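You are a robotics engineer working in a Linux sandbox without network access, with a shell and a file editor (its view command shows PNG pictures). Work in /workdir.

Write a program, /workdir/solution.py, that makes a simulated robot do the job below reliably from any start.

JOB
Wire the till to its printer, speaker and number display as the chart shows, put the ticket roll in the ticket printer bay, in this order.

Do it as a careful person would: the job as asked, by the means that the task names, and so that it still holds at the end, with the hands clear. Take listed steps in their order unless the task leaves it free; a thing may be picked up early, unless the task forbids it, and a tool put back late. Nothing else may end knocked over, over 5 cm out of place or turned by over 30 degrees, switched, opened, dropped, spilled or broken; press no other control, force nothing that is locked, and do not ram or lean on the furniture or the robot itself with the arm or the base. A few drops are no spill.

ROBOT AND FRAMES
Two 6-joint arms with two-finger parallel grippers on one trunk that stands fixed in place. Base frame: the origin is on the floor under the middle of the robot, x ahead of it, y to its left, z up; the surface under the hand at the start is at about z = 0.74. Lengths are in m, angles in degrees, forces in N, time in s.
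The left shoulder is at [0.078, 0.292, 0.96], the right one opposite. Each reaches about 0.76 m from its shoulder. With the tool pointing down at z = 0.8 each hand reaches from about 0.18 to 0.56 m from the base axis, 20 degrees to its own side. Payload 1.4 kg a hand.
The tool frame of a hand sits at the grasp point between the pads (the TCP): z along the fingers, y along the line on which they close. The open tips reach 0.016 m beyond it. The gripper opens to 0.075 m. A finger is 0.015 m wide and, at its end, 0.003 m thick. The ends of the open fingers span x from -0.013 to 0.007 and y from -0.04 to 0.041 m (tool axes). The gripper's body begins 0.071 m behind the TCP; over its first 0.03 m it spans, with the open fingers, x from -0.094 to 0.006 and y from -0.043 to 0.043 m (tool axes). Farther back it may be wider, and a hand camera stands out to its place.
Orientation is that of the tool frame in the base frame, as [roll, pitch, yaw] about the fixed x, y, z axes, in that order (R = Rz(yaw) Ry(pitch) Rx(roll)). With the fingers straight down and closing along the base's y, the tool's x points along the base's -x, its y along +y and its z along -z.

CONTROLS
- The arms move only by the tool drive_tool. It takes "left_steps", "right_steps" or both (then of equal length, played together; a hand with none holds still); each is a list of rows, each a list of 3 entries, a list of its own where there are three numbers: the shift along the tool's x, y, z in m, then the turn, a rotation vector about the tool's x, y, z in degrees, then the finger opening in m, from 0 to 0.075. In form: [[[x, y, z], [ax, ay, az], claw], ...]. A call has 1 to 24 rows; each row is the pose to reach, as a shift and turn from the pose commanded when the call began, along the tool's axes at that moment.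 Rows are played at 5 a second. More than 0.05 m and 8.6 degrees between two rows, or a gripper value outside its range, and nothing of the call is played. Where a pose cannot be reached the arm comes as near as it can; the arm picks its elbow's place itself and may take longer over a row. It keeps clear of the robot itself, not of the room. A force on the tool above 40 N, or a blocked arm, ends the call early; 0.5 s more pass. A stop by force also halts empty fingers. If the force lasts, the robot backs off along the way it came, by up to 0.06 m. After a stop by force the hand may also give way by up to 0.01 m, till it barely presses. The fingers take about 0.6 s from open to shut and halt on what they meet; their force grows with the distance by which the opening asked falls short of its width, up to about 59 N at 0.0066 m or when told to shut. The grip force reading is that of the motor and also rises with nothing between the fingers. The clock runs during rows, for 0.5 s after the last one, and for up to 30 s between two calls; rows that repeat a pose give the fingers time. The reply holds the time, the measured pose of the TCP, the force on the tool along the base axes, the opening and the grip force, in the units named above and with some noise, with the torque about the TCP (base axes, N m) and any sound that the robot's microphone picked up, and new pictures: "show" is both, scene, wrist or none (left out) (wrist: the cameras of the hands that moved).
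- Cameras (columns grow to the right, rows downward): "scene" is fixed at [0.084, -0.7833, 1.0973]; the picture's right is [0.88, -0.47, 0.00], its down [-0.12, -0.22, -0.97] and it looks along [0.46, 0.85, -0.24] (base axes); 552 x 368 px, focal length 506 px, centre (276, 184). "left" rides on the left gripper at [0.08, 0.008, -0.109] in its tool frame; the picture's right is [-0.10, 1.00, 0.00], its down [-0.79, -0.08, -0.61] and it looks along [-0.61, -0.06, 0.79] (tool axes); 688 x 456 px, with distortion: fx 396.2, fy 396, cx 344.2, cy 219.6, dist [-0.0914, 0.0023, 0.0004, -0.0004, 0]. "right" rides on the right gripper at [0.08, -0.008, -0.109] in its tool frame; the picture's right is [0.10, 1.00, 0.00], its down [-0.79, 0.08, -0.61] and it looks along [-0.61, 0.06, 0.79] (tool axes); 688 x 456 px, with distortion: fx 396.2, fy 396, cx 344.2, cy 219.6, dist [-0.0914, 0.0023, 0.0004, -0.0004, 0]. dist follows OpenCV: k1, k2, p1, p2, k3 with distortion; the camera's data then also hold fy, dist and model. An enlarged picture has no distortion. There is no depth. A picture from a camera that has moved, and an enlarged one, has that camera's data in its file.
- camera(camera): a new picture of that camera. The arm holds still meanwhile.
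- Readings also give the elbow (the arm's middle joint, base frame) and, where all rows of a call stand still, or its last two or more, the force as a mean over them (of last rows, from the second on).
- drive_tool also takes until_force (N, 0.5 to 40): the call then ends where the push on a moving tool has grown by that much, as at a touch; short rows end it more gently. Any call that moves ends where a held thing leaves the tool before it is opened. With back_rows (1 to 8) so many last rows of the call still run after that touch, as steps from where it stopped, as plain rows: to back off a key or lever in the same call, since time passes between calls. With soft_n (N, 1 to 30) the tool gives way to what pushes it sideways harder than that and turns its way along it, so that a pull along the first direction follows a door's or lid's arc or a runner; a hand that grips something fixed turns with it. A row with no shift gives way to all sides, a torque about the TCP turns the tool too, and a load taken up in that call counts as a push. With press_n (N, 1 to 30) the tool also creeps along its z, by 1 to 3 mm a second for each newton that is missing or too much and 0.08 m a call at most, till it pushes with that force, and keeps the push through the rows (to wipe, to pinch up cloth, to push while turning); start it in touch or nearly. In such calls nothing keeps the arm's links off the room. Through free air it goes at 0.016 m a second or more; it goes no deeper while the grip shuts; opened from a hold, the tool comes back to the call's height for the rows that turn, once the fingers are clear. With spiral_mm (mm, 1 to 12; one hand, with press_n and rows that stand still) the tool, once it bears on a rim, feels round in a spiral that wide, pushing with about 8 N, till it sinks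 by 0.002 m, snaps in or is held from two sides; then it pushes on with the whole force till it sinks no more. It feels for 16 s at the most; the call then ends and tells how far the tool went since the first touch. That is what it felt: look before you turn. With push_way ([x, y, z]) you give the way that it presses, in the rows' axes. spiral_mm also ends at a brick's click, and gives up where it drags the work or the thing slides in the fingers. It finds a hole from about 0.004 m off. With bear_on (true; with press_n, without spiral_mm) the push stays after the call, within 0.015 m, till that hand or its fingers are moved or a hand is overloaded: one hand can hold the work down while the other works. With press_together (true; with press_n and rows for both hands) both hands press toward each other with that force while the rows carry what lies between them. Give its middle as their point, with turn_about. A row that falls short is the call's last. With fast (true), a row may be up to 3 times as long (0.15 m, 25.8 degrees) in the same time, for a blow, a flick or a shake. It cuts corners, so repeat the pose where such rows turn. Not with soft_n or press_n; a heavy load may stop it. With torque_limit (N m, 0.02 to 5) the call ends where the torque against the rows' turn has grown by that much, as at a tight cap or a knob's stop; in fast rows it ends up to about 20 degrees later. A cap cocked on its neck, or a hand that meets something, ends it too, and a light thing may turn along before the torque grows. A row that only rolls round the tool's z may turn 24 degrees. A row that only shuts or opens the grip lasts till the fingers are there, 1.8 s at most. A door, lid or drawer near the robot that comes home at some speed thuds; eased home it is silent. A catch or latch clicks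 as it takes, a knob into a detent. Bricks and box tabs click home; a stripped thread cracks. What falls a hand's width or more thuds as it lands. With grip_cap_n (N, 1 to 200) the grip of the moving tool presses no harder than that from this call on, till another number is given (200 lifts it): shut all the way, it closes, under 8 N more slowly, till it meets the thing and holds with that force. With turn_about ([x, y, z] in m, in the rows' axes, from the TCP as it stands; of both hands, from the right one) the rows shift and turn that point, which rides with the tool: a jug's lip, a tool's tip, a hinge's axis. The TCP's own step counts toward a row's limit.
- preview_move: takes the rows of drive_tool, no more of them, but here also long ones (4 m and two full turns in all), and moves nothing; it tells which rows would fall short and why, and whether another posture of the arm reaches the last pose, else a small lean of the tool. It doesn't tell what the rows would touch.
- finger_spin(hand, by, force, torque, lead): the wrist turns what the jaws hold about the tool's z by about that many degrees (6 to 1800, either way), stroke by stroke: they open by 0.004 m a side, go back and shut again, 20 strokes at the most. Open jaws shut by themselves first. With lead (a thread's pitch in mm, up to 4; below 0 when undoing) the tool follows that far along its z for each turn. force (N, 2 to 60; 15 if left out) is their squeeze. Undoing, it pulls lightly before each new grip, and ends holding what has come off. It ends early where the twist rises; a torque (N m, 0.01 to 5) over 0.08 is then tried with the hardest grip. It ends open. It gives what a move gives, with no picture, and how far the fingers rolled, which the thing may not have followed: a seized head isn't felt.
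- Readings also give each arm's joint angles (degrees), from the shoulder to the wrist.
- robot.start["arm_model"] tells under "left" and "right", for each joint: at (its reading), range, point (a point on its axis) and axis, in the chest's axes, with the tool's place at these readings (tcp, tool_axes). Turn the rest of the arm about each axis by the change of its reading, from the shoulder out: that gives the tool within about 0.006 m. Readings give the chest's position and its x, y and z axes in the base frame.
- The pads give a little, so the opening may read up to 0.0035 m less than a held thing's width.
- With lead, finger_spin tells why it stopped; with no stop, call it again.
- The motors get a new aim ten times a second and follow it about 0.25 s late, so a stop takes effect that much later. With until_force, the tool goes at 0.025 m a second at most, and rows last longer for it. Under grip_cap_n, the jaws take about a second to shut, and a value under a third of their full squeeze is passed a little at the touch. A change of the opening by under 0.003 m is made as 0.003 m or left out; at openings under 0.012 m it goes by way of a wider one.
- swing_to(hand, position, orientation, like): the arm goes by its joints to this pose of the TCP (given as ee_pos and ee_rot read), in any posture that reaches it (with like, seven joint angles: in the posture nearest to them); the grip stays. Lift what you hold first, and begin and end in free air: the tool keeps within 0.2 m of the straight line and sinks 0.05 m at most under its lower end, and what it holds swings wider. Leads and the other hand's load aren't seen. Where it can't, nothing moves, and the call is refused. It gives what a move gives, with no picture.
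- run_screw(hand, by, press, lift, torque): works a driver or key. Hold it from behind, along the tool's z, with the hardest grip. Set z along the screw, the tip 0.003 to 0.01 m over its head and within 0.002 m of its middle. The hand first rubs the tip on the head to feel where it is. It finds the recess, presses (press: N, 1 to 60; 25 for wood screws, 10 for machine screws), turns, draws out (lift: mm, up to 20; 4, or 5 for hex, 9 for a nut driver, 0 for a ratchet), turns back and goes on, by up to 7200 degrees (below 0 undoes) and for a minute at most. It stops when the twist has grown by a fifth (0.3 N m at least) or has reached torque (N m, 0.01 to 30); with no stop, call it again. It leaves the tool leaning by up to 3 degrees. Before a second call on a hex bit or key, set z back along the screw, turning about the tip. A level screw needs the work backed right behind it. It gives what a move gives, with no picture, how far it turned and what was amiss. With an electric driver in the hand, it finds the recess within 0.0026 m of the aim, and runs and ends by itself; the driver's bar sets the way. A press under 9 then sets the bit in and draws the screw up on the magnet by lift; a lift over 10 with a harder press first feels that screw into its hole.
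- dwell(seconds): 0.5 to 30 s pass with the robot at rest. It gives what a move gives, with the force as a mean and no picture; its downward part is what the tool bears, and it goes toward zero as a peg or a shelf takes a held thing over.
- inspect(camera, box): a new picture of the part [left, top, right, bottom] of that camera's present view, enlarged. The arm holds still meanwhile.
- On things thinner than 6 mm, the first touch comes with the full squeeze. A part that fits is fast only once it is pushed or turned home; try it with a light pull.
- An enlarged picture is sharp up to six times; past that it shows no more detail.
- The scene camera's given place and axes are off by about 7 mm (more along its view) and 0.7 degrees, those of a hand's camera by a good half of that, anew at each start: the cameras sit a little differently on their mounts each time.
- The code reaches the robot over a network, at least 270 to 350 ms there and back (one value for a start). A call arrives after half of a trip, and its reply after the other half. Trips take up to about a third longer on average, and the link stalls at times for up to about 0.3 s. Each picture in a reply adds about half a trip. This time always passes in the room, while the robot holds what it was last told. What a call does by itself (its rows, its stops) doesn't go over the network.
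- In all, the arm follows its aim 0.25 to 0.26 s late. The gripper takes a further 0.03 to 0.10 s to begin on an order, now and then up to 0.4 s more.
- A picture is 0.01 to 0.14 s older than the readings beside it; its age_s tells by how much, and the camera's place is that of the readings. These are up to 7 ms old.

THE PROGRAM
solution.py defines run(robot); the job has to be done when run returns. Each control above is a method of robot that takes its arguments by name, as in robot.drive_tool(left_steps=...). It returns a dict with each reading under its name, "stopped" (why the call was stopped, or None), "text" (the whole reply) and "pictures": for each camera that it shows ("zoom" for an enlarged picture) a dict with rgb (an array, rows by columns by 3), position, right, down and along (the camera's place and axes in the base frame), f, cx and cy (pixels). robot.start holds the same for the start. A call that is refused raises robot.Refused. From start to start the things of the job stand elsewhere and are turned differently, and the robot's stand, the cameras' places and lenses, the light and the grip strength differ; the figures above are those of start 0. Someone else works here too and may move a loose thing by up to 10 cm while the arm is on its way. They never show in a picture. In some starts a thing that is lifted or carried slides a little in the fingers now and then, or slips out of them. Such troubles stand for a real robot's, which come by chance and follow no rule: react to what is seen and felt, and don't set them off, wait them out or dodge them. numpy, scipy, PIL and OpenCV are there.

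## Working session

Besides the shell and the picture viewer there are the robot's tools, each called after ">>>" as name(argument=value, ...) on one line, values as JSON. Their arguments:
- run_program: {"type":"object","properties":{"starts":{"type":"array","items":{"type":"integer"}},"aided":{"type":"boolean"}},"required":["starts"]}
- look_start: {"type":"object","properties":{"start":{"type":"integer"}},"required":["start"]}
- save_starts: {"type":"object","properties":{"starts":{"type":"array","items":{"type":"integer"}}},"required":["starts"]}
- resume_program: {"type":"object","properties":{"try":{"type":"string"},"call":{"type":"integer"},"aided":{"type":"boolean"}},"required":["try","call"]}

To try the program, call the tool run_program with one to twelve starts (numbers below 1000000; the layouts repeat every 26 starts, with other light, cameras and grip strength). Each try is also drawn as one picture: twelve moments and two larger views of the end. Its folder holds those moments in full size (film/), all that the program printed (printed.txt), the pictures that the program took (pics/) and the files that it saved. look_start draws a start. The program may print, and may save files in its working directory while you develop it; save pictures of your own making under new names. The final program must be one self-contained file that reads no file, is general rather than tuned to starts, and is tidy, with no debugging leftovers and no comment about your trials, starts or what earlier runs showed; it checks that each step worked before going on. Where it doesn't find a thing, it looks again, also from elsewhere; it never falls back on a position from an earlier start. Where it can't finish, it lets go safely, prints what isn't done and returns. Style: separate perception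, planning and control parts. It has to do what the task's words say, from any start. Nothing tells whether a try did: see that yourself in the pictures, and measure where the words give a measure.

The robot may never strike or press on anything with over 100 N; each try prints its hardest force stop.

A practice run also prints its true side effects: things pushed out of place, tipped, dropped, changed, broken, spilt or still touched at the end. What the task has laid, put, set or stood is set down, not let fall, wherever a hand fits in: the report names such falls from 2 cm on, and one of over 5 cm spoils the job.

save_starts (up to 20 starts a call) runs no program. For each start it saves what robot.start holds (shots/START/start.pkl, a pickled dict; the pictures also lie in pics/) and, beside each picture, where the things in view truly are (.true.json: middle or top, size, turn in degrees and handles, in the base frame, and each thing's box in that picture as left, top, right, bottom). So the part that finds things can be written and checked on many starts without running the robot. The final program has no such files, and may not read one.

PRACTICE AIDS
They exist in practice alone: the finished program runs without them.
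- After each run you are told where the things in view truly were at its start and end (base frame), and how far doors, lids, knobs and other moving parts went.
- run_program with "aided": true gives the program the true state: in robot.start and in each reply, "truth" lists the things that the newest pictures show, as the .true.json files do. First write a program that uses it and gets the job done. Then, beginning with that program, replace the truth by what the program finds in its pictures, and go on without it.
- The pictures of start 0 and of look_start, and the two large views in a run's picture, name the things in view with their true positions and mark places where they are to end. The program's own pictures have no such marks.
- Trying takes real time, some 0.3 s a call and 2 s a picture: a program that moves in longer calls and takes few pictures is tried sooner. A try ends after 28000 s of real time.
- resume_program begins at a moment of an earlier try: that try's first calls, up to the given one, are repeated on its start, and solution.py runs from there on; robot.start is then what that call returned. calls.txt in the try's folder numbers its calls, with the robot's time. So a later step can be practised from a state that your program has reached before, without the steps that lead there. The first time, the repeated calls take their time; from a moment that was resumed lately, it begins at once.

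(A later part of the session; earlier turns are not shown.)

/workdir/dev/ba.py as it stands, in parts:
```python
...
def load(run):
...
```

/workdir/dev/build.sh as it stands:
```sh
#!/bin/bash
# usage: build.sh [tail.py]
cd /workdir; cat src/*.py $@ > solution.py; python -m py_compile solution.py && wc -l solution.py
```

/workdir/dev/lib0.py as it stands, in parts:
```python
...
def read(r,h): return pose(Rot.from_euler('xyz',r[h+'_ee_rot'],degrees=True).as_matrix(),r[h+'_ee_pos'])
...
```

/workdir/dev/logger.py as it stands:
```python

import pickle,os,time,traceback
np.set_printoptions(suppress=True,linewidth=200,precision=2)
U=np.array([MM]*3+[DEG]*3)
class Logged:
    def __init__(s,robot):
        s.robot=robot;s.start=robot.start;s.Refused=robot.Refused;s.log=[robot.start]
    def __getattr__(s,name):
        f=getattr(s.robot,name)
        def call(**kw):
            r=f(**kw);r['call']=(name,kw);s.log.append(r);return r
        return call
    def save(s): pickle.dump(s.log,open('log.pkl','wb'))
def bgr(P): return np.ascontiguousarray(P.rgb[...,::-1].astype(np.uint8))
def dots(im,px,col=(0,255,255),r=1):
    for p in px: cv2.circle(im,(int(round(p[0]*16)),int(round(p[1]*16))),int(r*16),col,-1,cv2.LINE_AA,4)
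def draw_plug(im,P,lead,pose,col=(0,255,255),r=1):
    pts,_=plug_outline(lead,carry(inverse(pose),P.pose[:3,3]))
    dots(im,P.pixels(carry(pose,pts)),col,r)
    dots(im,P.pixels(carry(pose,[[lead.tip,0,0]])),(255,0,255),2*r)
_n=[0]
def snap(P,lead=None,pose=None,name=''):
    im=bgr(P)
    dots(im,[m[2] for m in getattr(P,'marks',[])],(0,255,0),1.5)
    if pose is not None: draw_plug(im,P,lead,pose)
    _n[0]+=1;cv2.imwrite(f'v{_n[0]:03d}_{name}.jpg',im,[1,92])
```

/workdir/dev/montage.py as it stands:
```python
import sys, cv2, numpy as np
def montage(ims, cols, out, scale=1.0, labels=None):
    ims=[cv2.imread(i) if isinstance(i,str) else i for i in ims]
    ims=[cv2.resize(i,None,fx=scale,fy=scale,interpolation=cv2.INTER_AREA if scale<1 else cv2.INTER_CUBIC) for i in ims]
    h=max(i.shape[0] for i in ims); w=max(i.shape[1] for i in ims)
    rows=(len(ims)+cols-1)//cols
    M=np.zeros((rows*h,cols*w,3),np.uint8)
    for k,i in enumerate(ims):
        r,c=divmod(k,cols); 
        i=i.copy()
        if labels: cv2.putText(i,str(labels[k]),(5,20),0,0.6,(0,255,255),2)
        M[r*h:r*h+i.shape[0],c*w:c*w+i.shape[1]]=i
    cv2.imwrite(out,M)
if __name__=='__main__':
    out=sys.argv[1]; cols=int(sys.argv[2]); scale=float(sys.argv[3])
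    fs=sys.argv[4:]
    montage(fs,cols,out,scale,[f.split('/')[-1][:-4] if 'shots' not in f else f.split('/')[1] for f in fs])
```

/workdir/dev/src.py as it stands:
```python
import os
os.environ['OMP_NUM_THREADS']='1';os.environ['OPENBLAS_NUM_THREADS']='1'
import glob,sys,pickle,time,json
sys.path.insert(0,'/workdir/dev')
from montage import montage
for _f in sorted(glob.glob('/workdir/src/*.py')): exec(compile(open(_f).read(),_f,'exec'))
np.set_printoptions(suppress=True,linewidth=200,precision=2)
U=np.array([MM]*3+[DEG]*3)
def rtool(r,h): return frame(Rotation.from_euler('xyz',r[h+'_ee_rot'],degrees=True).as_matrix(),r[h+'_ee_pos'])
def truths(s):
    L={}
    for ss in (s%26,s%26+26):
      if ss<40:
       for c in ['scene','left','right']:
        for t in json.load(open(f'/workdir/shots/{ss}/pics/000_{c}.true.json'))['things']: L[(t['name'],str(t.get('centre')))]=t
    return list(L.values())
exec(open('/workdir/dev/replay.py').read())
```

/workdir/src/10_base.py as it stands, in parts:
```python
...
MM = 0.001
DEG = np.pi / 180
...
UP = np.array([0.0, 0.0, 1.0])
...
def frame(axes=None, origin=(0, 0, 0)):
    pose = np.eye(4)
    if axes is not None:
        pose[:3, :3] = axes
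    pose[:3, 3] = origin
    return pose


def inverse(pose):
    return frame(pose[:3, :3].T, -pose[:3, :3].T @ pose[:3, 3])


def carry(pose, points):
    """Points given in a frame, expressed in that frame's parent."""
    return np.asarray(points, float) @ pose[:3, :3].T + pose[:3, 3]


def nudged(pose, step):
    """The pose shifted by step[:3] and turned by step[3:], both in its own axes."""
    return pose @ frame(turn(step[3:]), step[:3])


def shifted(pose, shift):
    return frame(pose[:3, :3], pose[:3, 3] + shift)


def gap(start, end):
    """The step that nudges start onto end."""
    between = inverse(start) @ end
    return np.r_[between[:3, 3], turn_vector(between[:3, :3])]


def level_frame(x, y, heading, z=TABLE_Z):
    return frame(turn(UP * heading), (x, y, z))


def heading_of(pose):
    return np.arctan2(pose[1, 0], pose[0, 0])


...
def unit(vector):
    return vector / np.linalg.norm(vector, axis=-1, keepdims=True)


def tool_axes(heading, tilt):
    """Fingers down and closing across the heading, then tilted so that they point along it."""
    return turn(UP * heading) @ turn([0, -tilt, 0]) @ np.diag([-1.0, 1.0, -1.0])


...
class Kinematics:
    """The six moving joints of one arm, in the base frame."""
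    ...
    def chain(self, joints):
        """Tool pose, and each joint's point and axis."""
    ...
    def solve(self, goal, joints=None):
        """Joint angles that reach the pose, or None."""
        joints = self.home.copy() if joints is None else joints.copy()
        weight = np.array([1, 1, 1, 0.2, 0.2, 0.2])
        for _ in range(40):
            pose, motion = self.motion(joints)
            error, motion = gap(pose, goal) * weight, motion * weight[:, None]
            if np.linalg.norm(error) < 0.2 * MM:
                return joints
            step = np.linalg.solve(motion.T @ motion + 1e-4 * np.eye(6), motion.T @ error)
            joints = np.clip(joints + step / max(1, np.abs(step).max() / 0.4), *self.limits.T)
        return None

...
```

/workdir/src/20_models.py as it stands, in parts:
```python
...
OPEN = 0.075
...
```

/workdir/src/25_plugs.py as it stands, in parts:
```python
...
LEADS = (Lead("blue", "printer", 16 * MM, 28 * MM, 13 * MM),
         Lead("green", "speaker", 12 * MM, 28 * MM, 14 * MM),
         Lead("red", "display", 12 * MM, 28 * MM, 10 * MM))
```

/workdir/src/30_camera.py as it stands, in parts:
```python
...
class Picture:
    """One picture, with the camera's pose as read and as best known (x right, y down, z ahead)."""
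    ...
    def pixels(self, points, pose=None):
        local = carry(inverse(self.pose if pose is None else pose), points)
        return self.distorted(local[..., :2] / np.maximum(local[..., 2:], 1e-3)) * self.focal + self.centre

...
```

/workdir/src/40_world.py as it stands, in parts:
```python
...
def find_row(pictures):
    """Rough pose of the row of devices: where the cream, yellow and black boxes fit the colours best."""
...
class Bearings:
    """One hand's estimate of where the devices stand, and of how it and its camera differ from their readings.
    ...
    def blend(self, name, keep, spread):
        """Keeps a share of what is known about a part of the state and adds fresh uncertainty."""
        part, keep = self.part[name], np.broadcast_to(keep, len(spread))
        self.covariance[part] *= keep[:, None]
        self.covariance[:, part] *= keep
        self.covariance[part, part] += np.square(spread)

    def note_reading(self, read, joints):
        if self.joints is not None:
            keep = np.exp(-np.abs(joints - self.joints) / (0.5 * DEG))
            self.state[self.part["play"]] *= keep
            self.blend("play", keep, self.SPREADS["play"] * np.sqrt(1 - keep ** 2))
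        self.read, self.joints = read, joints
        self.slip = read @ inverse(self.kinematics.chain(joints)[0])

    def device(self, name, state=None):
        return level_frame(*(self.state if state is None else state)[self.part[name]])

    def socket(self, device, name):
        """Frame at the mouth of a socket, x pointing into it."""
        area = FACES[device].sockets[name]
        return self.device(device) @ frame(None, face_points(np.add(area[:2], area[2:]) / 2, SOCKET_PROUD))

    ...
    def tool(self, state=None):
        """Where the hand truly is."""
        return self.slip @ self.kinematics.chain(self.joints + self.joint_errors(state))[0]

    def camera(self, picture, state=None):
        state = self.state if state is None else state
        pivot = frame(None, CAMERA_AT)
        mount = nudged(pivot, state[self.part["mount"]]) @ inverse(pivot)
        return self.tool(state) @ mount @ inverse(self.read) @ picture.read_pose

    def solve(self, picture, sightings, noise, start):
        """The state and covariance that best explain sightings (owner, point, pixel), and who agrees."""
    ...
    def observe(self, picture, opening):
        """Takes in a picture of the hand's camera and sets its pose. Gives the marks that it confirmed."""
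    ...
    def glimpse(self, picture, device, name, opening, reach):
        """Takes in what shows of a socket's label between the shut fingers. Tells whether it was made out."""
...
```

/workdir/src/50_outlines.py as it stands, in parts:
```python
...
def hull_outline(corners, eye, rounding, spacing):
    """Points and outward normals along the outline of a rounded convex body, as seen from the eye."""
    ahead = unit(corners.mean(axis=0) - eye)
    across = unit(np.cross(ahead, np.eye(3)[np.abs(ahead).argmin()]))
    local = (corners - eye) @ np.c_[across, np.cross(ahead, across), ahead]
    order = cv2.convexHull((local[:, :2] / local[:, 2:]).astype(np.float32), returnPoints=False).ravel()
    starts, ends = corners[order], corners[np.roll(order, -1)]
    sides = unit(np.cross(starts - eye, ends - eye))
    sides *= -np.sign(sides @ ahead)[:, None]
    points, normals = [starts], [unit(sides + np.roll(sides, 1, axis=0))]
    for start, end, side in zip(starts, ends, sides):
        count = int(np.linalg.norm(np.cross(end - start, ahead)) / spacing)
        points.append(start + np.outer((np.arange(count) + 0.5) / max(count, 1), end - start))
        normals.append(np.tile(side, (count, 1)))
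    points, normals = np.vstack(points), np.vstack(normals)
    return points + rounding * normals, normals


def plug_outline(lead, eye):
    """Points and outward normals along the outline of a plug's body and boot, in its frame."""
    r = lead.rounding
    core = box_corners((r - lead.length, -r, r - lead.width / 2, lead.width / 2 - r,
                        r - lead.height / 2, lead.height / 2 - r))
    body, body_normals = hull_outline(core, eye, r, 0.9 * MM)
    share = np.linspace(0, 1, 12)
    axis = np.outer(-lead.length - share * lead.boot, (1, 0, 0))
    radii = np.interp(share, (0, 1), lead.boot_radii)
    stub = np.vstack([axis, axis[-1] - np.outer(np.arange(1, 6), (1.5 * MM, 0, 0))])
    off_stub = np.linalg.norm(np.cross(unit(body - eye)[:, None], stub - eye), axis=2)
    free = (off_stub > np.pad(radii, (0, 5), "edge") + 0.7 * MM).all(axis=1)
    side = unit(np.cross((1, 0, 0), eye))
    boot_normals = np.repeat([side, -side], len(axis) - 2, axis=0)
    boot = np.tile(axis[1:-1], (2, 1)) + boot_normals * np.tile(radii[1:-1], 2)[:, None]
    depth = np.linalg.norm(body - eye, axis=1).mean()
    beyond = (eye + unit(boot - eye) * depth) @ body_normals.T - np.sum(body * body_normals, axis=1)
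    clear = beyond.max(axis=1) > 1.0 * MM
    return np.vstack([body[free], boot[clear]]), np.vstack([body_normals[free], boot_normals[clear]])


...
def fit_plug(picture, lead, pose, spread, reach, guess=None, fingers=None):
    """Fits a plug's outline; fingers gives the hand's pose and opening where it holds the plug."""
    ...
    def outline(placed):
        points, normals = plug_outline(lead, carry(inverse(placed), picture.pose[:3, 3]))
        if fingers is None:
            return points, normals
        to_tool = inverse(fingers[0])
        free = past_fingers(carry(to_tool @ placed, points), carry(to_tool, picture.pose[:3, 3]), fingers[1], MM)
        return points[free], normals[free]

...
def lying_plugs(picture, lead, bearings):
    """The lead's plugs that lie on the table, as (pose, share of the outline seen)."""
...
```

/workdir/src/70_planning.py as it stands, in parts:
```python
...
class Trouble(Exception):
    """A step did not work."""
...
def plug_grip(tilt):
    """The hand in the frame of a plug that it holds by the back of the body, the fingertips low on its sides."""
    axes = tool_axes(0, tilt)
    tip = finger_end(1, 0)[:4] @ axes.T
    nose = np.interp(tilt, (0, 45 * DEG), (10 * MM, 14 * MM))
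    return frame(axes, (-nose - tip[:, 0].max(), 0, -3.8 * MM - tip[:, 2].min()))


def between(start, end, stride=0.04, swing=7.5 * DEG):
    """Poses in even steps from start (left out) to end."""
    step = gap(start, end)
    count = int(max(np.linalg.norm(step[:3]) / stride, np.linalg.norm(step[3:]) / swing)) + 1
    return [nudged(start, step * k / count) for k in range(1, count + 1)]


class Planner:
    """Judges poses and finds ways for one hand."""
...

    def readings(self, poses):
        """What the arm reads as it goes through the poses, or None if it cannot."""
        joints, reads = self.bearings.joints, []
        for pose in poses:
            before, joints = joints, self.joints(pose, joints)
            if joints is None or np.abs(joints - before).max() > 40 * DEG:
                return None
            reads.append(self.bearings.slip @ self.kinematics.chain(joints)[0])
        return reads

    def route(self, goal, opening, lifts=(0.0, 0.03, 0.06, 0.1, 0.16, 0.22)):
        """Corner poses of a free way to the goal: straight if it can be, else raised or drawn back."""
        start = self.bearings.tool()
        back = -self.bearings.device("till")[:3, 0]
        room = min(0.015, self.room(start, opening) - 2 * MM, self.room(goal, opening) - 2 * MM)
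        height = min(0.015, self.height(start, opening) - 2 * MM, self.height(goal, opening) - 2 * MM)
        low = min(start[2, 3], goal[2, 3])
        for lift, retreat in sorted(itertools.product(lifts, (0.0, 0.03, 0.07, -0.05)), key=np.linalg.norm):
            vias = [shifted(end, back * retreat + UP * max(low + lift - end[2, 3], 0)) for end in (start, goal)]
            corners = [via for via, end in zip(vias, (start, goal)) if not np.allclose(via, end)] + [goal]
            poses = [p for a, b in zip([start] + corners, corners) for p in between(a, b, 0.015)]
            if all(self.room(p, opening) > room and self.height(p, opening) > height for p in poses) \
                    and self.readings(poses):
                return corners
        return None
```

View /workdir/dev/m0.png

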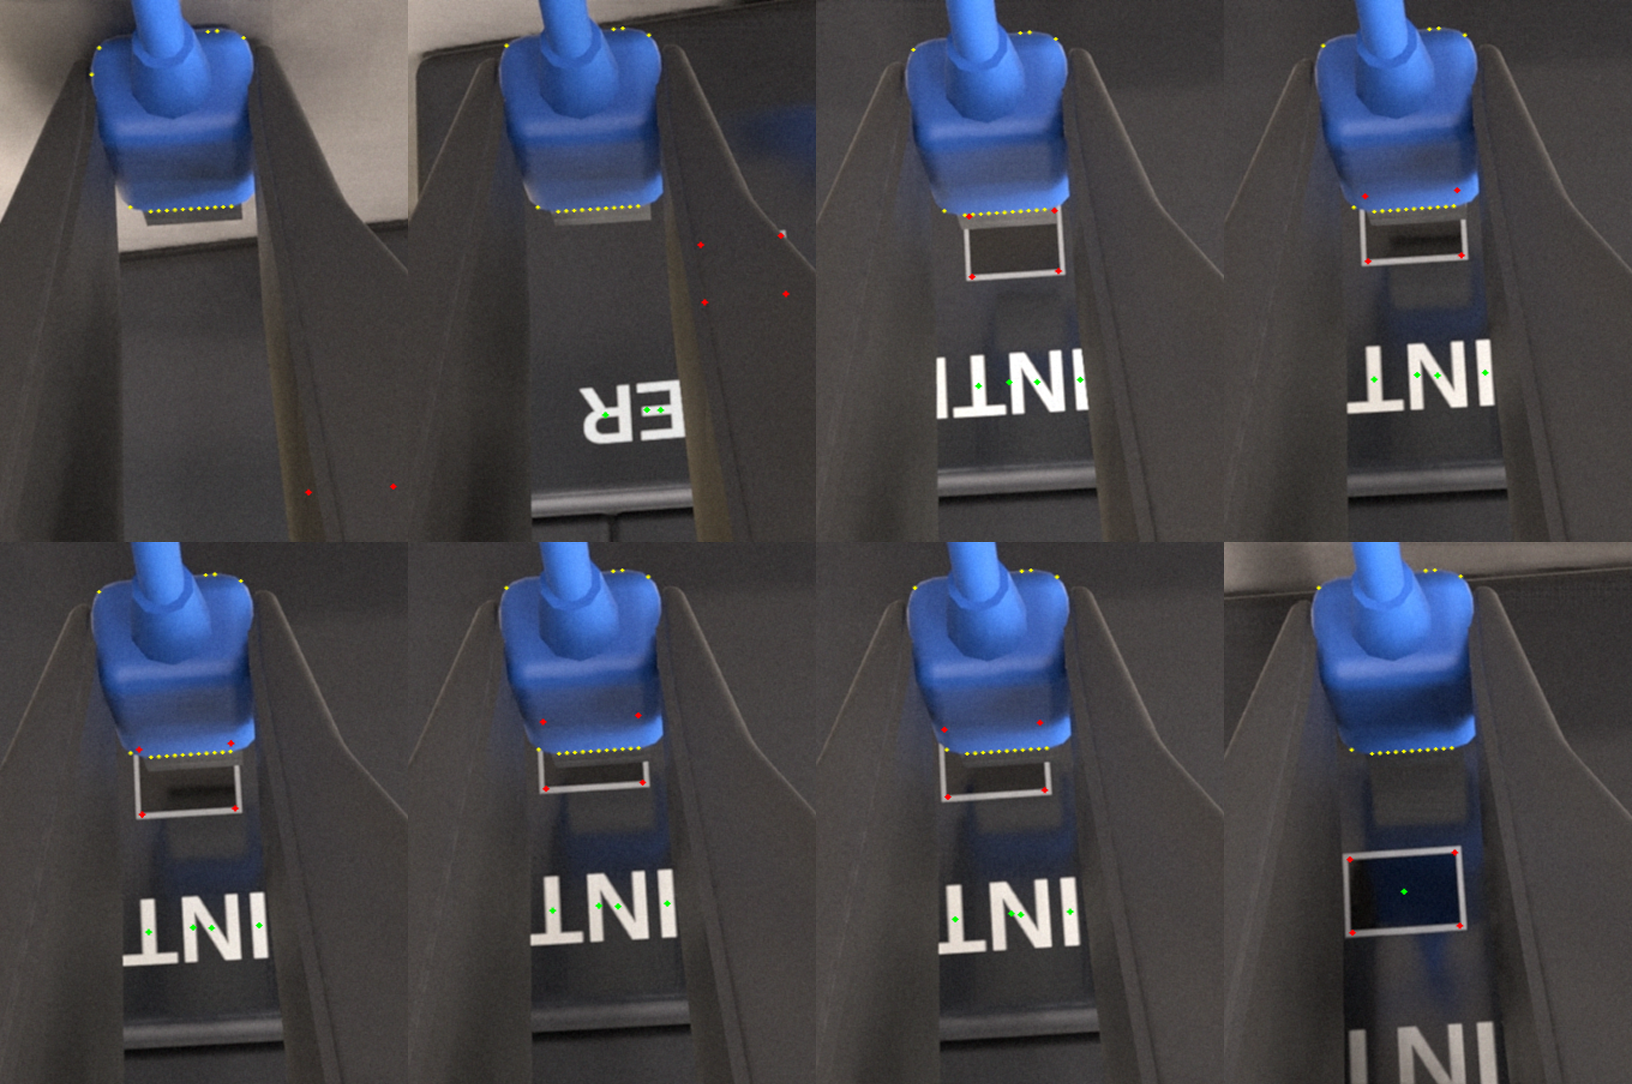

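```bash
cd /workdir; python - <<'E'
p='/workdir/src/50_outlines.py'
s=open(p).read()
s=s.replace('''    points, normals = [starts], [unit(sides + np.roll(sides, 1, axis=0))]
    for start, end, side in zip(starts, ends, sides):
        count = int(np.linalg.norm(np.cross(end - start, ahead)) / spacing)
        points.append(start + np.outer((np.arange(count) + 0.5) / max(count, 1), end - start))
        normals.append(np.tile(side, (count, 1)))
''','''    points, normals = [], []
    for start, end, before, side in zip(starts, ends, np.roll(sides, 1, axis=0), sides):
        bend = int(rounding * np.linalg.norm(side - before) / spacing + 0.5)
        run = int(np.linalg.norm(np.cross(end - start, ahead)) / spacing + 0.5)
        points += [np.tile(start, (bend, 1)), np.linspace(start, end, 2 * run + 1)[1::2]]
        normals += [unit(np.linspace(before, side, 2 * bend + 1)[1::2]), np.tile(side, (run, 1))]
''')
s=s.replace("fingers[1], MM)","fingers[1], 0.0)").replace("r, 0.9 * MM)","r, 0.7 * MM)")
open(p,'w').write(s)

p='/workdir/src/70_planning.py'
s=open(p).read()
i=s.index('    def readings(');j=s.index('    def route(')
s=s[:i]+'''    def path(self, poses):
        """The joint readings as the arm goes through the poses, or None if it cannot."""
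        path = [self.bearings.joints]
        for pose in poses:
            path.append(self.joints(pose, path[-1]))
            if path[-1] is None or np.abs(path[-1] - path[-2]).max() > 40 * DEG:
                return None
        return path[1:]

'''+s[j:].replace('self.readings(poses)','self.path(poses)')
open(p,'w').write(s)

p='/workdir/src/10_base.py'
s=open(p).read()
s=s.replace("< 0.2 * MM:","< 0.03 * MM:")
open(p,'w').write(s)
E
cat > src/80_control.py <<'E'


# ======================================================================================
# Control
# ======================================================================================

# N m for each radian by which a joint trails its command.
STIFFNESS = np.array([80.0, 80.0, 80.0, 10.0, 10.0, 10.0])


class Arm:
    """Moves one hand, in true poses, and looks through its camera."""

    def __init__(self, robot, hand, row, obstacles):
        self.robot, self.hand = robot, hand
        self.kinematics = Kinematics(robot.start, hand)
        self.bearings = Bearings(self.kinematics, row)
        self.planner = Planner(self.bearings, obstacles)
        self.opening = OPEN
        self.reply = None
        self.note(robot.start)
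        self.aim = self.bearings.read

    def note(self, reply):
        self.reply = reply
        axes = Rotation.from_euler("xyz", self.reading("ee_rot"), degrees=True).as_matrix()
        joints = np.radians(self.reading("joint angles"))[self.kinematics.moving]
        self.bearings.note_reading(frame(axes, self.reading("ee_pos")), joints)

    def reading(self, name):
        return self.reply[f"{self.hand}_{name}"]

    @property
    def pose(self):
        return self.bearings.tool()

    def rows(self, aims):
        steps = [gap(self.aim, aim) for aim in aims]
        return {f"{self.hand}_steps": [[s[:3].tolist(), np.degrees(s[3:]).tolist(), self.opening] for s in steps]}

    def aim_for(self, joints):
        return self.bearings.slip @ self.kinematics.chain(joints)[0]

    def lag(self):
        """How far each joint trails its command."""
        motion = self.kinematics.motion(self.bearings.joints)[1]
        return np.linalg.lstsq(motion, gap(self.bearings.read, self.aim), rcond=1e-3)[0]

    def play(self, aims, **options):
        """Commands these poses, as read, one a row. Gives the reason if the call was stopped."""
        aims = [p for a, b in zip([self.aim] + aims, aims) for p in between(a, b, 0.048, 8.3 * DEG)]
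        for first in range(0, len(aims), 24):
            part = aims[first:first + 24]
            self.note(self.robot.drive_tool(**self.rows(part), **options))
            self.aim = self.bearings.read if self.reply["stopped"] else part[-1]
            if self.reply["stopped"]:
                break
        return self.reply["stopped"]

    def follow(self, corners, stride=0.04, **options):
        """Goes through the poses in straight lines."""
        path = self.planner.path([p for a, b in zip([self.pose] + corners, corners) for p in between(a, b, stride)])
        if path is None:
            raise Trouble(f"the {self.hand} arm cannot reach")
        lag = 0.7 * np.clip(self.lag(), -0.5 * DEG, 0.5 * DEG)
        return self.play([self.aim_for(joints + lag) for joints in path + path[-1:]], **options)

    def pressing(self, pose, point, force):
        """The command under which the hand, at the pose, bears with a force (base axes) at its point."""
        joints = self.planner.joints(pose)
        if joints is None:
            raise Trouble(f"the {self.hand} arm cannot reach")
        force = force @ pose[:3, :3]
        torques = np.r_[force, np.cross(point, force)] @ self.kinematics.motion(joints)[1]
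        return self.aim_for(joints + torques / STIFFNESS)

    def go(self, goal, stride=0.04, **limits):
        """Goes to the pose by a free way."""
        corners = self.planner.route(goal, self.opening, **limits)
        if corners is None:
            raise Trouble(f"no free way for the {self.hand} hand")
        if stopped := self.follow(corners, stride):
            raise Trouble(f"the {self.hand} arm was stopped: {stopped}")

    def set_fingers(self, opening, **options):
        self.opening = opening
        self.play([self.aim] * 3, **options)

    def look(self):
        self.play([self.aim], show="wrist")
        return self.take_in(self.reply["pictures"][self.hand])

    def look_closely(self, picture, point, times=3.0):
        """An enlarged picture round a point of the last picture."""
        half = picture.size / times / 2
        middle = np.clip(picture.pixels(point), half, picture.size - half)
        box = np.round(np.r_[middle - half, middle + half]).astype(int).tolist()
        return self.take_in(self.robot.inspect(camera=self.hand, box=box)["pictures"]["zoom"])

    def take_in(self, data):
        picture = Picture(data)
        picture.marks = self.bearings.observe(picture, self.reading("width"))
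        return picture
E
cat > dev/x2.py <<'E'

def view_of(B,dev,u,back,up,tilt):
    F=B.device(dev)
    return F@frame(tool_axes(0,tilt*DEG),(-back,-u,up))
def run(robot):
    robot=Logged(robot)
    try: run2(robot)
    finally: robot.save()
def odd(A):
    t=[l for l in A.reply['text'].split('\n') if not l.startswith(('left_','right_','chest','time_s','left joints','right joints','stops so'))]
    return t if t else ''
class X:
  def __init__(s,robot,hand,lead,dev,tilt,row):
    s.A=Arm(robot,hand,row,{});s.B=s.A.bearings;s.lead=lead;s.dev=dev;s.grip=plug_grip(tilt*DEG)
    s.A.take_in(robot.start['pictures'][hand])
  def pick(s,plug):
    A,lead,grip=s.A,s.lead,s.grip
    A.set_fingers(0.04)
    near=np.array([8*MM,8*MM,4*MM,2*DEG,2*DEG,8*DEG])
    for lift in (0.04,0.014,0.0,0.0):
        A.go(shifted(plug@grip,UP*lift),0.02)
        P=A.look()
        lev=level_frame(*plug[:2,3],heading_of(plug),plug[2,3])
        plug,sh=fit_plug(P,lead,lev,near,4*MM);snap(P,lead,plug)
        print('lift',lift,plug[:3,3]*1000,'%.2f'%sh,'err',gap(A.pose,shifted(plug@grip,UP*lift))/U,len(P.marks))
        plug=level_frame(*plug[:2,3],heading_of(plug),plug[2,3])
    s.held=inverse(A.pose)@plug
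    A.set_fingers(0.0)
    s.held[1,3]=0
    s.measure('closed')
    A.follow([shifted(A.pose,UP*0.04)],0.02)
  def sock(s): return s.B.socket(s.dev,s.lead.device)
  def measure(s,tag):
    A,lead=s.A,s.lead
    inhand=np.array([4*MM,2*MM,3*MM,1.5*DEG,6*DEG,1.5*DEG]);w=A.reading('width')
    P=A.look();g1=s.B.glimpse(P,s.dev,lead.device,w,7)
    Z=A.look_closely(P,carry(A.pose@s.held,(0.0,0,0.01)));g2=s.B.glimpse(Z,s.dev,lead.device,w,3)
    q,sh2=fit_plug(Z,lead,A.pose@s.held,inhand,3*MM,fingers=(A.pose,w));snap(Z,lead,q,tag)
    s.held=inverse(A.pose)@q
    e=gap(s.sock(),q@frame(None,(lead.tip,0,0)))
    print(tag,'tip',e/U,'inhand',gap(A.pose@inverse(s.grip),q)/U,'%.2f'%sh2,g1,g2,len(P.marks),len(Z.marks))
    return e
  def at(s,x,y=0,z=0): return s.sock()@frame(None,(x-s.lead.tip,y,z))@inverse(s.held)
  def press(s,pose,F,n=5):
    A=s.A
    aim=A.pressing(pose,carry(s.held,(s.lead.tip,0,0)),s.sock()[:3,0]*F)
    A.play([nudged(A.aim,gap(A.aim,aim)*k/n) for k in range(1,n+1)]+[aim]*3)
    e=gap(s.sock(),A.pose@s.held@frame(None,(s.lead.tip,0,0)))
    f=np.array(A.reading('mean force'));m=np.array(A.reading('moment'))
    R=A.bearings.read[:3,:3];tau=-np.r_[f@R,m@R]@A.kinematics.motion(A.bearings.joints)[1]
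    print(' F',F,'tip',e/U,'f',f,'m',m,'lag',A.lag()/DEG,'K',tau/A.lag(),odd(A))
    return e
def run2(robot):
    row,_=find_row([Picture(robot.start['pictures'][c]) for c in ('scene','left','right')])
    x=X(robot,'left',LEADS[0],'printer',38,row);A,B=x.A,x.B
    for u,back,up,tilt in ((0.0,0.14,0.1,10),(0.0,0.1,0.07,35)):
        A.go(view_of(B,'printer',u,back,up,tilt));P=A.look()
        pl=lying_plugs(P,x.lead,B)
    x.pick(max(pl,key=lambda p:p[0][1,3])[0])
    for d in (0.02,0.008,0.004):
        A.go(x.at(-d,0,-0.011),0.02);x.measure('so')
    T=x.at(0,0,-0.011)
    for F in (0,2,4,7,10,15,20,25,15,5,0): x.press(T,F)
    x.measure('after')
    for d in (0.008,0.003,0.003):
        A.follow([x.at(-d)],0.02);x.measure('so')
    for F in (0,3): x.press(x.at(0.001),F)
    x.measure('touch')
    for d,F in ((3,4),(6,6),(9,9),(12,12),(13,16),(13,20),(13,25)): x.press(x.at(d*MM),F)
    x.measure('home')
    x.press(A.pose,0);x.measure('rest')
    x.press(A.pose,-3);x.measure('pull');x.press(A.pose,0)
    A.set_fingers(0.035)
    A.follow([shifted(A.pose,UP*0.03-0.02*B.device('printer')[:3,0])],0.02)
    P=A.look();snap(P);snap(A.look_closely(P,x.sock()[:3,3]))
    A.go(frame(tool_axes(0,48*DEG),(0.36,0.2,0.8)))
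    A.follow([frame(tool_axes(0,48*DEG),(0.26,0.2,0.8))]);print(odd(A),A.reply['stopped'],[k for k in A.reply if 'short' in k],gap(B.read,A.aim)/U)
    A.follow([frame(tool_axes(0,48*DEG),(0.38,0.2,0.8))]);print(odd(A),gap(B.read,A.aim)/U)
E
dev/build.sh dev/logger.py dev/x2.py
```

```text
1175 solution.py
```

>>> run_program(starts=[0], aided=true)

```text
start 0: the program crashed; ended at 56 s after 33 calls; force stops 1, the hardest at 46 N; side effects: till blue lead b is still touched; picture: runs/010_start0/film.png
truly, at the start (base frame, m): blue lead middle [0.355, 0.242, 0.743]; blue plug middle [0.43, 0.139, 0.746], turned -102.0 degrees; blue plug middle [0.465, 0.305, 0.746], turned -102.0 degrees; green lead middle [0.318, -0.036, 0.744]; green plug middle [0.416, -0.01, 0.746], turned -115.0 degrees; green plug middle [0.361, -0.127, 0.746], turned -114.0 degrees; red lead middle [0.335, -0.114, 0.743]; red plug middle [0.448, 0.067, 0.746], turned -86.0 degrees; red plug middle [0.48, -0.275, 0.746], turned -87.0 degrees; ticket roll middle [0.442, 0.464, 0.773], turned -27.0 degrees; roll holder middle [0.442, 0.464, 0.745], turned -27.0 degrees
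truly, at the end (base frame, m): blue lead middle [0.374, 0.245, 0.762]; blue plug middle [0.431, 0.139, 0.746], turned -104.0 degrees; blue plug middle [0.498, 0.309, 0.794], turned -90.0 degrees; green lead middle [0.318, -0.036, 0.744]; green plug middle [0.416, -0.01, 0.746], turned -115.0 degrees; green plug middle [0.361, -0.127, 0.746], turned -114.0 degrees; red lead middle [0.335, -0.114, 0.743]; red plug middle [0.448, 0.067, 0.746], turned -86.0 degrees; red plug middle [0.48, -0.275, 0.746], turned -87.0 degrees; ticket roll middle [0.442, 0.464, 0.773], turned -27.0 degrees; ticket printer bay top [0.584, 0.31, 0.82], turned -90.0 degrees; roll holder middle [0.442, 0.464, 0.745], turned -27.0 degrees; cream till middle [0.686, 0.071, 0.808], turned -85.0 degrees; calculator middle [0.776, 0.6, 0.75], turned -78.0 degrees
3 True False 11 0
so tip [-20.96   0.4  -11.34   0.08  -0.53  -0.58] inhand [ 1.89  0.11  0.05  0.57 -0.11  0.09] 0.91 True True 1 5
so tip [ -6.45  -0.26 -10.03   0.28   0.07  -0.27] inhand [ 1.52 -0.18  0.08  0.43  0.24  0.09] 0.98 True True 1 4
so tip [ -3.37  -0.54 -11.43   0.08  -0.32  -0.13] inhand [ 2.56 -0.16  0.32  0.55 -0.41  0.15] 0.98 True False 1 3
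 F 0 tip [ 0.42  0.39 -9.48  0.08 -0.45 -0.03] f [-2.76 -0.24  0.78] m [ 0.05 -0.03  0.03] lag [ 0.05  0.26 -0.37  0.54 -0.    0.09] K [-55.2  -23.96 131.14 -49.05 799.71  -1.58] 
 F 2 tip [ 2.46 -1.13 -7.89  0.08 -0.45 -0.04] f [-4.58  0.31 -0.26] m [-0.02 -0.04  0.03] lag [-0.18 -0.13 -0.33 -2.59 -0.22 -0.1 ] K [-65.32 354.66 324.46  21.22  18.14  14.42] 
 F 4 tip [ 3.75 -0.34 -5.51 -0.07 -0.26  0.04] f [-6.34 -0.23 -3.87] m [ 0.03 -0.04  0.01] lag [ 0.   -0.55 -0.11 -6.1  -0.09 -0.13] K [-610.8   272.42 1955.16   16.64   11.13    0.82] 
 F 7 tip [ 4.95 -0.66 -3.58 -0.23 -0.16  0.11] f [-8.69 -0.24 -2.01] m [-0.01  0.19 -0.02] lag [  0.04  -1.71  -0.04 -10.38  -0.12  -0.24] K [ -43.13   82.2  5863.12   12.59  -11.48    1.84] 
 F 10 tip [ 6.71  0.07 -1.21 -0.31 -0.26  0.16] f [-11.93  -0.06  -5.92] m [0.04 0.14 0.02] lag [  0.21  -3.28   0.23 -14.24  -0.04  -0.24] K [   31.5     79.33 -1616.23    13.62   122.16    -0.37] 
solution.py:1148: RuntimeWarning: divide by zero encountered in divide
  print(' F',F,'tip',e/U,'f',f,'m',m,'lag',A.lag()/DEG,'K',tau/A.lag(),odd(A))
 F 15 tip [-3.56 -1.08 -6.44 -0.3   2.84  0.06] f [-13.43  -0.05 -10.94] m [0.03 0.1  0.01] lag [0. 0. 0. 0. 0. 0.] K [ inf -inf -inf -inf -inf  inf] ['stopped in row 7 (left hand): the arm was blocked; the commanded pose is now the measured one']
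Traceback (most recent call last):
  File "solution.py", line 1104, in run
    try: run2(robot)
         ~~~~^^^^^^^
  File "solution.py", line 1160, in run2
    for F in (0,2,4,7,10,15,20,25,15,5,0): x.press(T,F)
                                           ~~~~~~~^^^^^
  File "solution.py", line 1146, in press
    f=np.array(A.reading('mean force'));m=np.array(A.reading('moment'))
               ~~~~~~~~~^^^^^^^^^^^^^^
  File "solution.py", line 999, in reading
    return self.reply[f"{self.hand}_{name}"]
           ~~~~~~~~~~^^^^^^^^^^^^^^^^^^^^^^^
KeyError: 'left_mean force'
```

```bash
cd /workdir; cat > dev/t_k.py <<'E'
exec(open('/workdir/dev/src.py').read())
L=pickle.load(open(f'runs/{sys.argv[1]}/log.pkl','rb'));h=sys.argv[3] if len(sys.argv)>3 else 'left'
k=Kinematics(L[0],h)
aim=rtool(L[0],h)
for i,r in enumerate(L[1:],1):
    n,kw=r['call']
    if n!='drive_tool' or h+'_steps' not in kw: continue
    s=kw[h+'_steps'][-1];aim=nudged(aim,np.r_[s[0],np.radians(s[1])])
    read=rtool(r,h);q0=np.radians(r[h+'_joint angles'])[k.moving]
    q=k.solve(read,q0);qa=k.solve(aim,q0)
    if i>=int(sys.argv[2]):
        f=np.array(r.get(h+'_mean force',r[h+'_force']));m=np.array(r[h+'_moment']);R=read[:3,:3]
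        tau=-np.r_[f@R,m@R]@k.motion(q)[1]
        print(i,read[:3,3]*1000,r[h+'_ee_rot'][1],'f',f,'lag',(qa-q)[1:4]/DEG,'tau',tau[1:4],'gap %.0f'%(np.linalg.norm(gap(read,aim)[:3])*1000),r['stopped'] or '')
    if r['stopped']: aim=read
E
python dev/t_k.py 010_start0 25; python dev/t_k.py 009_start0 33
```

```text
25 [493.1 309.9 790.2] 40.1 f [-1.68 -0.06  0.24] lag [-0.11  0.27 -0.31] tau [-0.15 -0.57 -0.3 ] gap 0 
27 [496.7 310.8 792. ] 40.2 f [-2.76 -0.24  0.78] lag [ 0.25 -0.36  0.53] tau [-0.11 -0.85 -0.46] gap 1 
28 [498.7 309.3 793.6] 40.2 f [-4.58  0.31 -0.26] lag [-0.05 -0.36 -2.64] tau [-0.83 -1.85 -0.96] gap 15 
29 [500.  310.1 796.1] 40.0 f [-6.34 -0.23 -3.87] lag [-0.17 -0.28 -6.31] tau [-2.62 -3.61 -1.77] gap 30 
30 [501.2 309.8 798.1] 39.9 f [-8.69 -0.24 -2.01] lag [ -0.47  -0.66 -10.99] tau [-2.44 -4.21 -2.28] gap 56 
31 [502.9 310.5 800.4] 40.0 f [-11.93  -0.06  -5.92] lag [ -0.77  -1.11 -15.41] tau [-4.55 -6.58 -3.39] gap 80 
32 [493.5 309.5 797. ] 36.9 f [-13.43  -0.05 -10.94] lag [ -1.38  -1.87 -25.91] tau [-6.81 -8.57 -4.23] gap 135 stopped in row 7 (left hand): the arm was blocked; the commanded pose is now the measured one
33 [500.3 309.2 818.6] 39.8 f [ 7.5  1.6 -2.3] lag [  1.03  -3.57 -32.49] tau [-0.1   1.96  1.13] gap 160 stopped in row 6 (left hand): the force on the tool passed its limit at 46 N (the readings are from after the stop); the commanded pose is now the measured one
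33 [489.2 311.2 801.6] 38.4 f [-0.01  0.27  0.89] lag [-0.01  0.08  0.  ] tau [0.35 0.25 0.09] gap 1 
35 [502.4 310.6 787.1] 30.0 f [-10.59   0.18   2.63] lag [ -7.53  12.95 -13.75] tau [-0.72 -3.43 -2.22] gap 20 
36 [502.4 310.6 787. ] 30.0 f [-11.52   0.11   2.08] lag [ -7.54  12.95 -13.73] tau [-1.16 -3.99 -2.53] gap 20 
38 [490.4 311.3 781.4] 19.0 f [-24.29   1.34   8.5 ] lag [-12.53  23.49 -30.26] tau [-0.94 -7.33 -5.64] gap 20 stopped in row 8 (left hand): the force on the tool passed its limit at 40 N (the readings are from after the stop); the commanded pose is now the measured one
39 [495.7 311.6 782. ] 20.3 f [-1.11  0.65  3.04] lag [-0.01 -0.07  1.38] tau [1.24 0.51 0.03] gap 5 
41 [496.  314.7 782.4] 20.7 f [-2.    2.07  3.62] lag [ 0.25 -0.53  2.02] tau [1.52 0.52 0.05] gap 7 
42 [482.3 313.5 810.4] 22.1 f [ 2.9  0.4 -0.9] lag [-0.11 -0.76  3.99] tau [0.1  0.88 0.68] gap 12 
43 [482.3 313.5 810.4] 22.0 f [ 2.78 -0.03 -1.06] lag [-0.18 -0.63  3.83] tau [0.03 0.8  0.65] gap 12 
```

```bash
cd /workdir; python - <<'E'
p='/workdir/src/80_control.py'
s=open(p).read()
s=s.replace("[80.0, 80.0, 80.0, 10.0, 10.0, 10.0]","[300.0, 300.0, 300.0, 13.0, 13.0, 13.0]")
s=s.replace('''        motion = self.kinematics.motion(self.bearings.joints)[1]
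        return np.linalg.lstsq(motion, gap(self.bearings.read, self.aim), rcond=1e-3)[0]
''','''        joints = self.kinematics.solve(inverse(self.bearings.slip) @ self.aim, self.bearings.joints)
        return np.zeros(6) if joints is None else joints - self.bearings.joints
''')
open(p,'w').write(s)
p='dev/x2.py'
s=open(p).read()
s=s.replace("A.reading('mean force')","A.reply.get(A.hand+'_mean force',A.reading('force'))")
s=s.replace("'m',m,'lag',A.lag()/DEG,'K',tau/A.lag(),odd(A))","'m',m,'lag',A.lag()[1:4]/DEG,'tau',tau[1:4],odd(A))")
i=s.index("    for F in (0,2,4,7");j=s.index("    x.measure('after')")
s=s[:i]+'''    import copy
    def peek(tag):
        keep=copy.deepcopy((B.state,B.covariance,x.held))
        B.blend('play',1.0,np.array([.3,1,1,3,.3,.3])*DEG);x.measure(tag);print('      play',(B.state-keep[0])[B.part['play']]/DEG)
        B.state,B.covariance,x.held=keep
    for F in (0,3,6,9,12,12,6,0):
        x.press(T,F)
        if F in (6,12): peek('   seen')
'''+s[j:]
s=s.replace("((3,4),(6,6),(9,9),(12,12),(13,16),(13,20),(13,25)): x.press(x.at(d*MM),F)","((3,4),(6,6),(9,9),(12,12),(13,15)): x.press(x.at(d*MM),F);peek('   seen')")
open(p,'w').write(s)
E
dev/build.sh dev/logger.py dev/x2.py
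```

```text
1182 solution.py
```

>>> run_program(starts=[0], aided=true)

```text
start 0: the program ran to its end; ended at 143 s after 88 calls; force stops 0; side effects: none; picture: runs/011_start0/film.png
truly, at the start (base frame, m): blue lead middle [0.355, 0.242, 0.743]; blue plug middle [0.43, 0.139, 0.746], turned -102.0 degrees; blue plug middle [0.465, 0.305, 0.746], turned -102.0 degrees; green lead middle [0.318, -0.036, 0.744]; green plug middle [0.416, -0.01, 0.746], turned -115.0 degrees; green plug middle [0.361, -0.127, 0.746], turned -114.0 degrees; red lead middle [0.335, -0.114, 0.743]; red plug middle [0.448, 0.067, 0.746], turned -86.0 degrees; red plug middle [0.48, -0.275, 0.746], turned -87.0 degrees; ticket roll middle [0.442, 0.464, 0.773], turned -27.0 degrees; roll holder middle [0.442, 0.464, 0.745], turned -27.0 degrees
truly, at the end (base frame, m): blue lead middle [0.389, 0.246, 0.755]; blue plug middle [0.431, 0.139, 0.746], turned -103.0 degrees; blue plug middle [0.523, 0.31, 0.785], turned -90.0 degrees; green lead middle [0.318, -0.036, 0.744]; green plug middle [0.416, -0.01, 0.746], turned -115.0 degrees; green plug middle [0.361, -0.127, 0.746], turned -114.0 degrees; red lead middle [0.335, -0.114, 0.743]; red plug middle [0.448, 0.067, 0.746], turned -86.0 degrees; red plug middle [0.48, -0.275, 0.746], turned -87.0 degrees; ticket roll middle [0.442, 0.464, 0.773], turned -27.0 degrees; ticket printer bay top [0.584, 0.31, 0.82], turned -90.0 degrees; roll holder middle [0.442, 0.464, 0.745], turned -27.0 degrees; cream till middle [0.686, 0.071, 0.808], turned -85.0 degrees
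.04 -0.19  0.08] f [-4.04  0.44 -1.59] m [ 0.    0.06 -0.01] lag [-0.21 -0.31 -3.82] tau [-1.36 -2.11 -1.1 ] 
   seen tip [ 3.59  0.3  -0.15 -0.02  0.06  0.12] inhand [ 0.82  0.01 -0.23  0.11  0.5   0.11] 0.96 True True 1 1
      play [-0.06  0.03  0.02  0.1   0.03 -0.  ]
 F 6 tip [ 7.95 -0.09  1.21  0.04 -0.45 -0.02] f [-4.84 -0.02 -1.75] m [ 0.    0.3  -0.02] lag [-0.27 -0.45 -5.61] tau [-1.8  -2.71 -1.53] 
   seen tip [ 6.89  0.13 -0.18  0.12 -0.06  0.05] inhand [ 0.94 -0.37 -0.24  0.25  0.48  0.13] 0.98 True True 1 1
      play [-0.06  0.11  0.05  0.14  0.03 -0.  ]
 F 9 tip [10.9   0.32  1.84 -0.05 -0.48 -0.08] f [-9.2  -0.46 -1.85] m [ 0.05  0.09 -0.02] lag [-0.25 -0.67 -8.7 ] tau [-2.31 -4.22 -2.25] 
   seen tip [10.08 -0.06 -0.42 -0.02  0.01 -0.17] inhand [ 1.52  0.1  -0.45  0.24  0.5   0.1 ] 0.93 True True 1 1
      play [ 0.04  0.18  0.07  0.15 -0.01  0.  ]
 F 12 tip [13.35 -0.86  2.28 -0.13 -0.19 -0.04] f [-14.06   0.48   0.76] m [-0.05  0.15  0.02] lag [ -0.25  -0.69 -12.29] tau [-2.01 -5.35 -3.02] 
   seen tip [10.93  0.07 -0.45  0.15  0.78  0.07] inhand [ 0.57  0.02 -0.51  0.45  0.84  0.14] 0.93 True True 1 1
      play [-0.1   0.16  0.08  0.28  0.03 -0.  ]
 F 15 tip [18.34 -1.14  3.55 -0.06 -1.19 -0.07] f [-12.89   0.25  -2.92] m [-0.01  0.26 -0.02] lag [ -0.58  -1.   -13.99] tau [-3.52 -6.11 -3.32] ['heard: snap']
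   seen tip [16.1  -0.   -0.47  0.14 -0.11 -0.03] inhand [ 0.96  0.04 -0.56  0.36  0.87  0.05] 0.91 True True 1 1
      play [-0.12  0.33  0.1   0.19  0.04 -0.01]
home tip [15.42 -0.05 -0.38  0.35 -0.08 -0.15] inhand [ 1.11 -0.01 -0.61  0.58  0.83 -0.04] 0.91 True True 1 3
 F 0 tip [12.34 -0.52 -3.07  0.58  0.79 -0.11] f [ 2.53  1.09 -2.18] m [-0.05  0.15 -0.04] lag [-0.11  0.09 -1.07] tau [-0.69  0.18  0.12] 
rest tip [15.26  0.11 -0.34  0.66 -0.05  0.18] inhand [ 1.11 -0.33 -0.66  0.59  0.78  0.17] 0.96 True True 3 3
 F -3 tip [13.68  0.32 -1.42  0.73  0.2   0.23] f [ 4.87  0.66 -0.12] m [-0.03  0.01 -0.04] lag [0.13 0.   3.11] tau [0.71 1.85 1.  ] 
pull tip [14.24  0.09 -0.24  0.57  0.21  0.02] inhand [ 0.39  0.16 -0.69  0.49  1.06  0.09] 0.92 True True 3 3
 F 0 tip [14.24 -0.04 -0.34  0.74  0.08  0.04] f [1.32 0.68 0.08] m [-0.02 -0.06  0.  ] lag [ 0.01 -0.16  0.46] tau [0.3  0.6  0.35] 
["left hand out of reach, approached as far as the arm can: row 2 (row 2: the arm would meet the robot's body; short by 0.025 m and 0.0 degrees)"] None [] [ 37.39  -1.43 -43.62   0.33  -0.4   -1.14]
 [ 39.22  -1.49 -43.47   0.29   0.09  -0.63]
```

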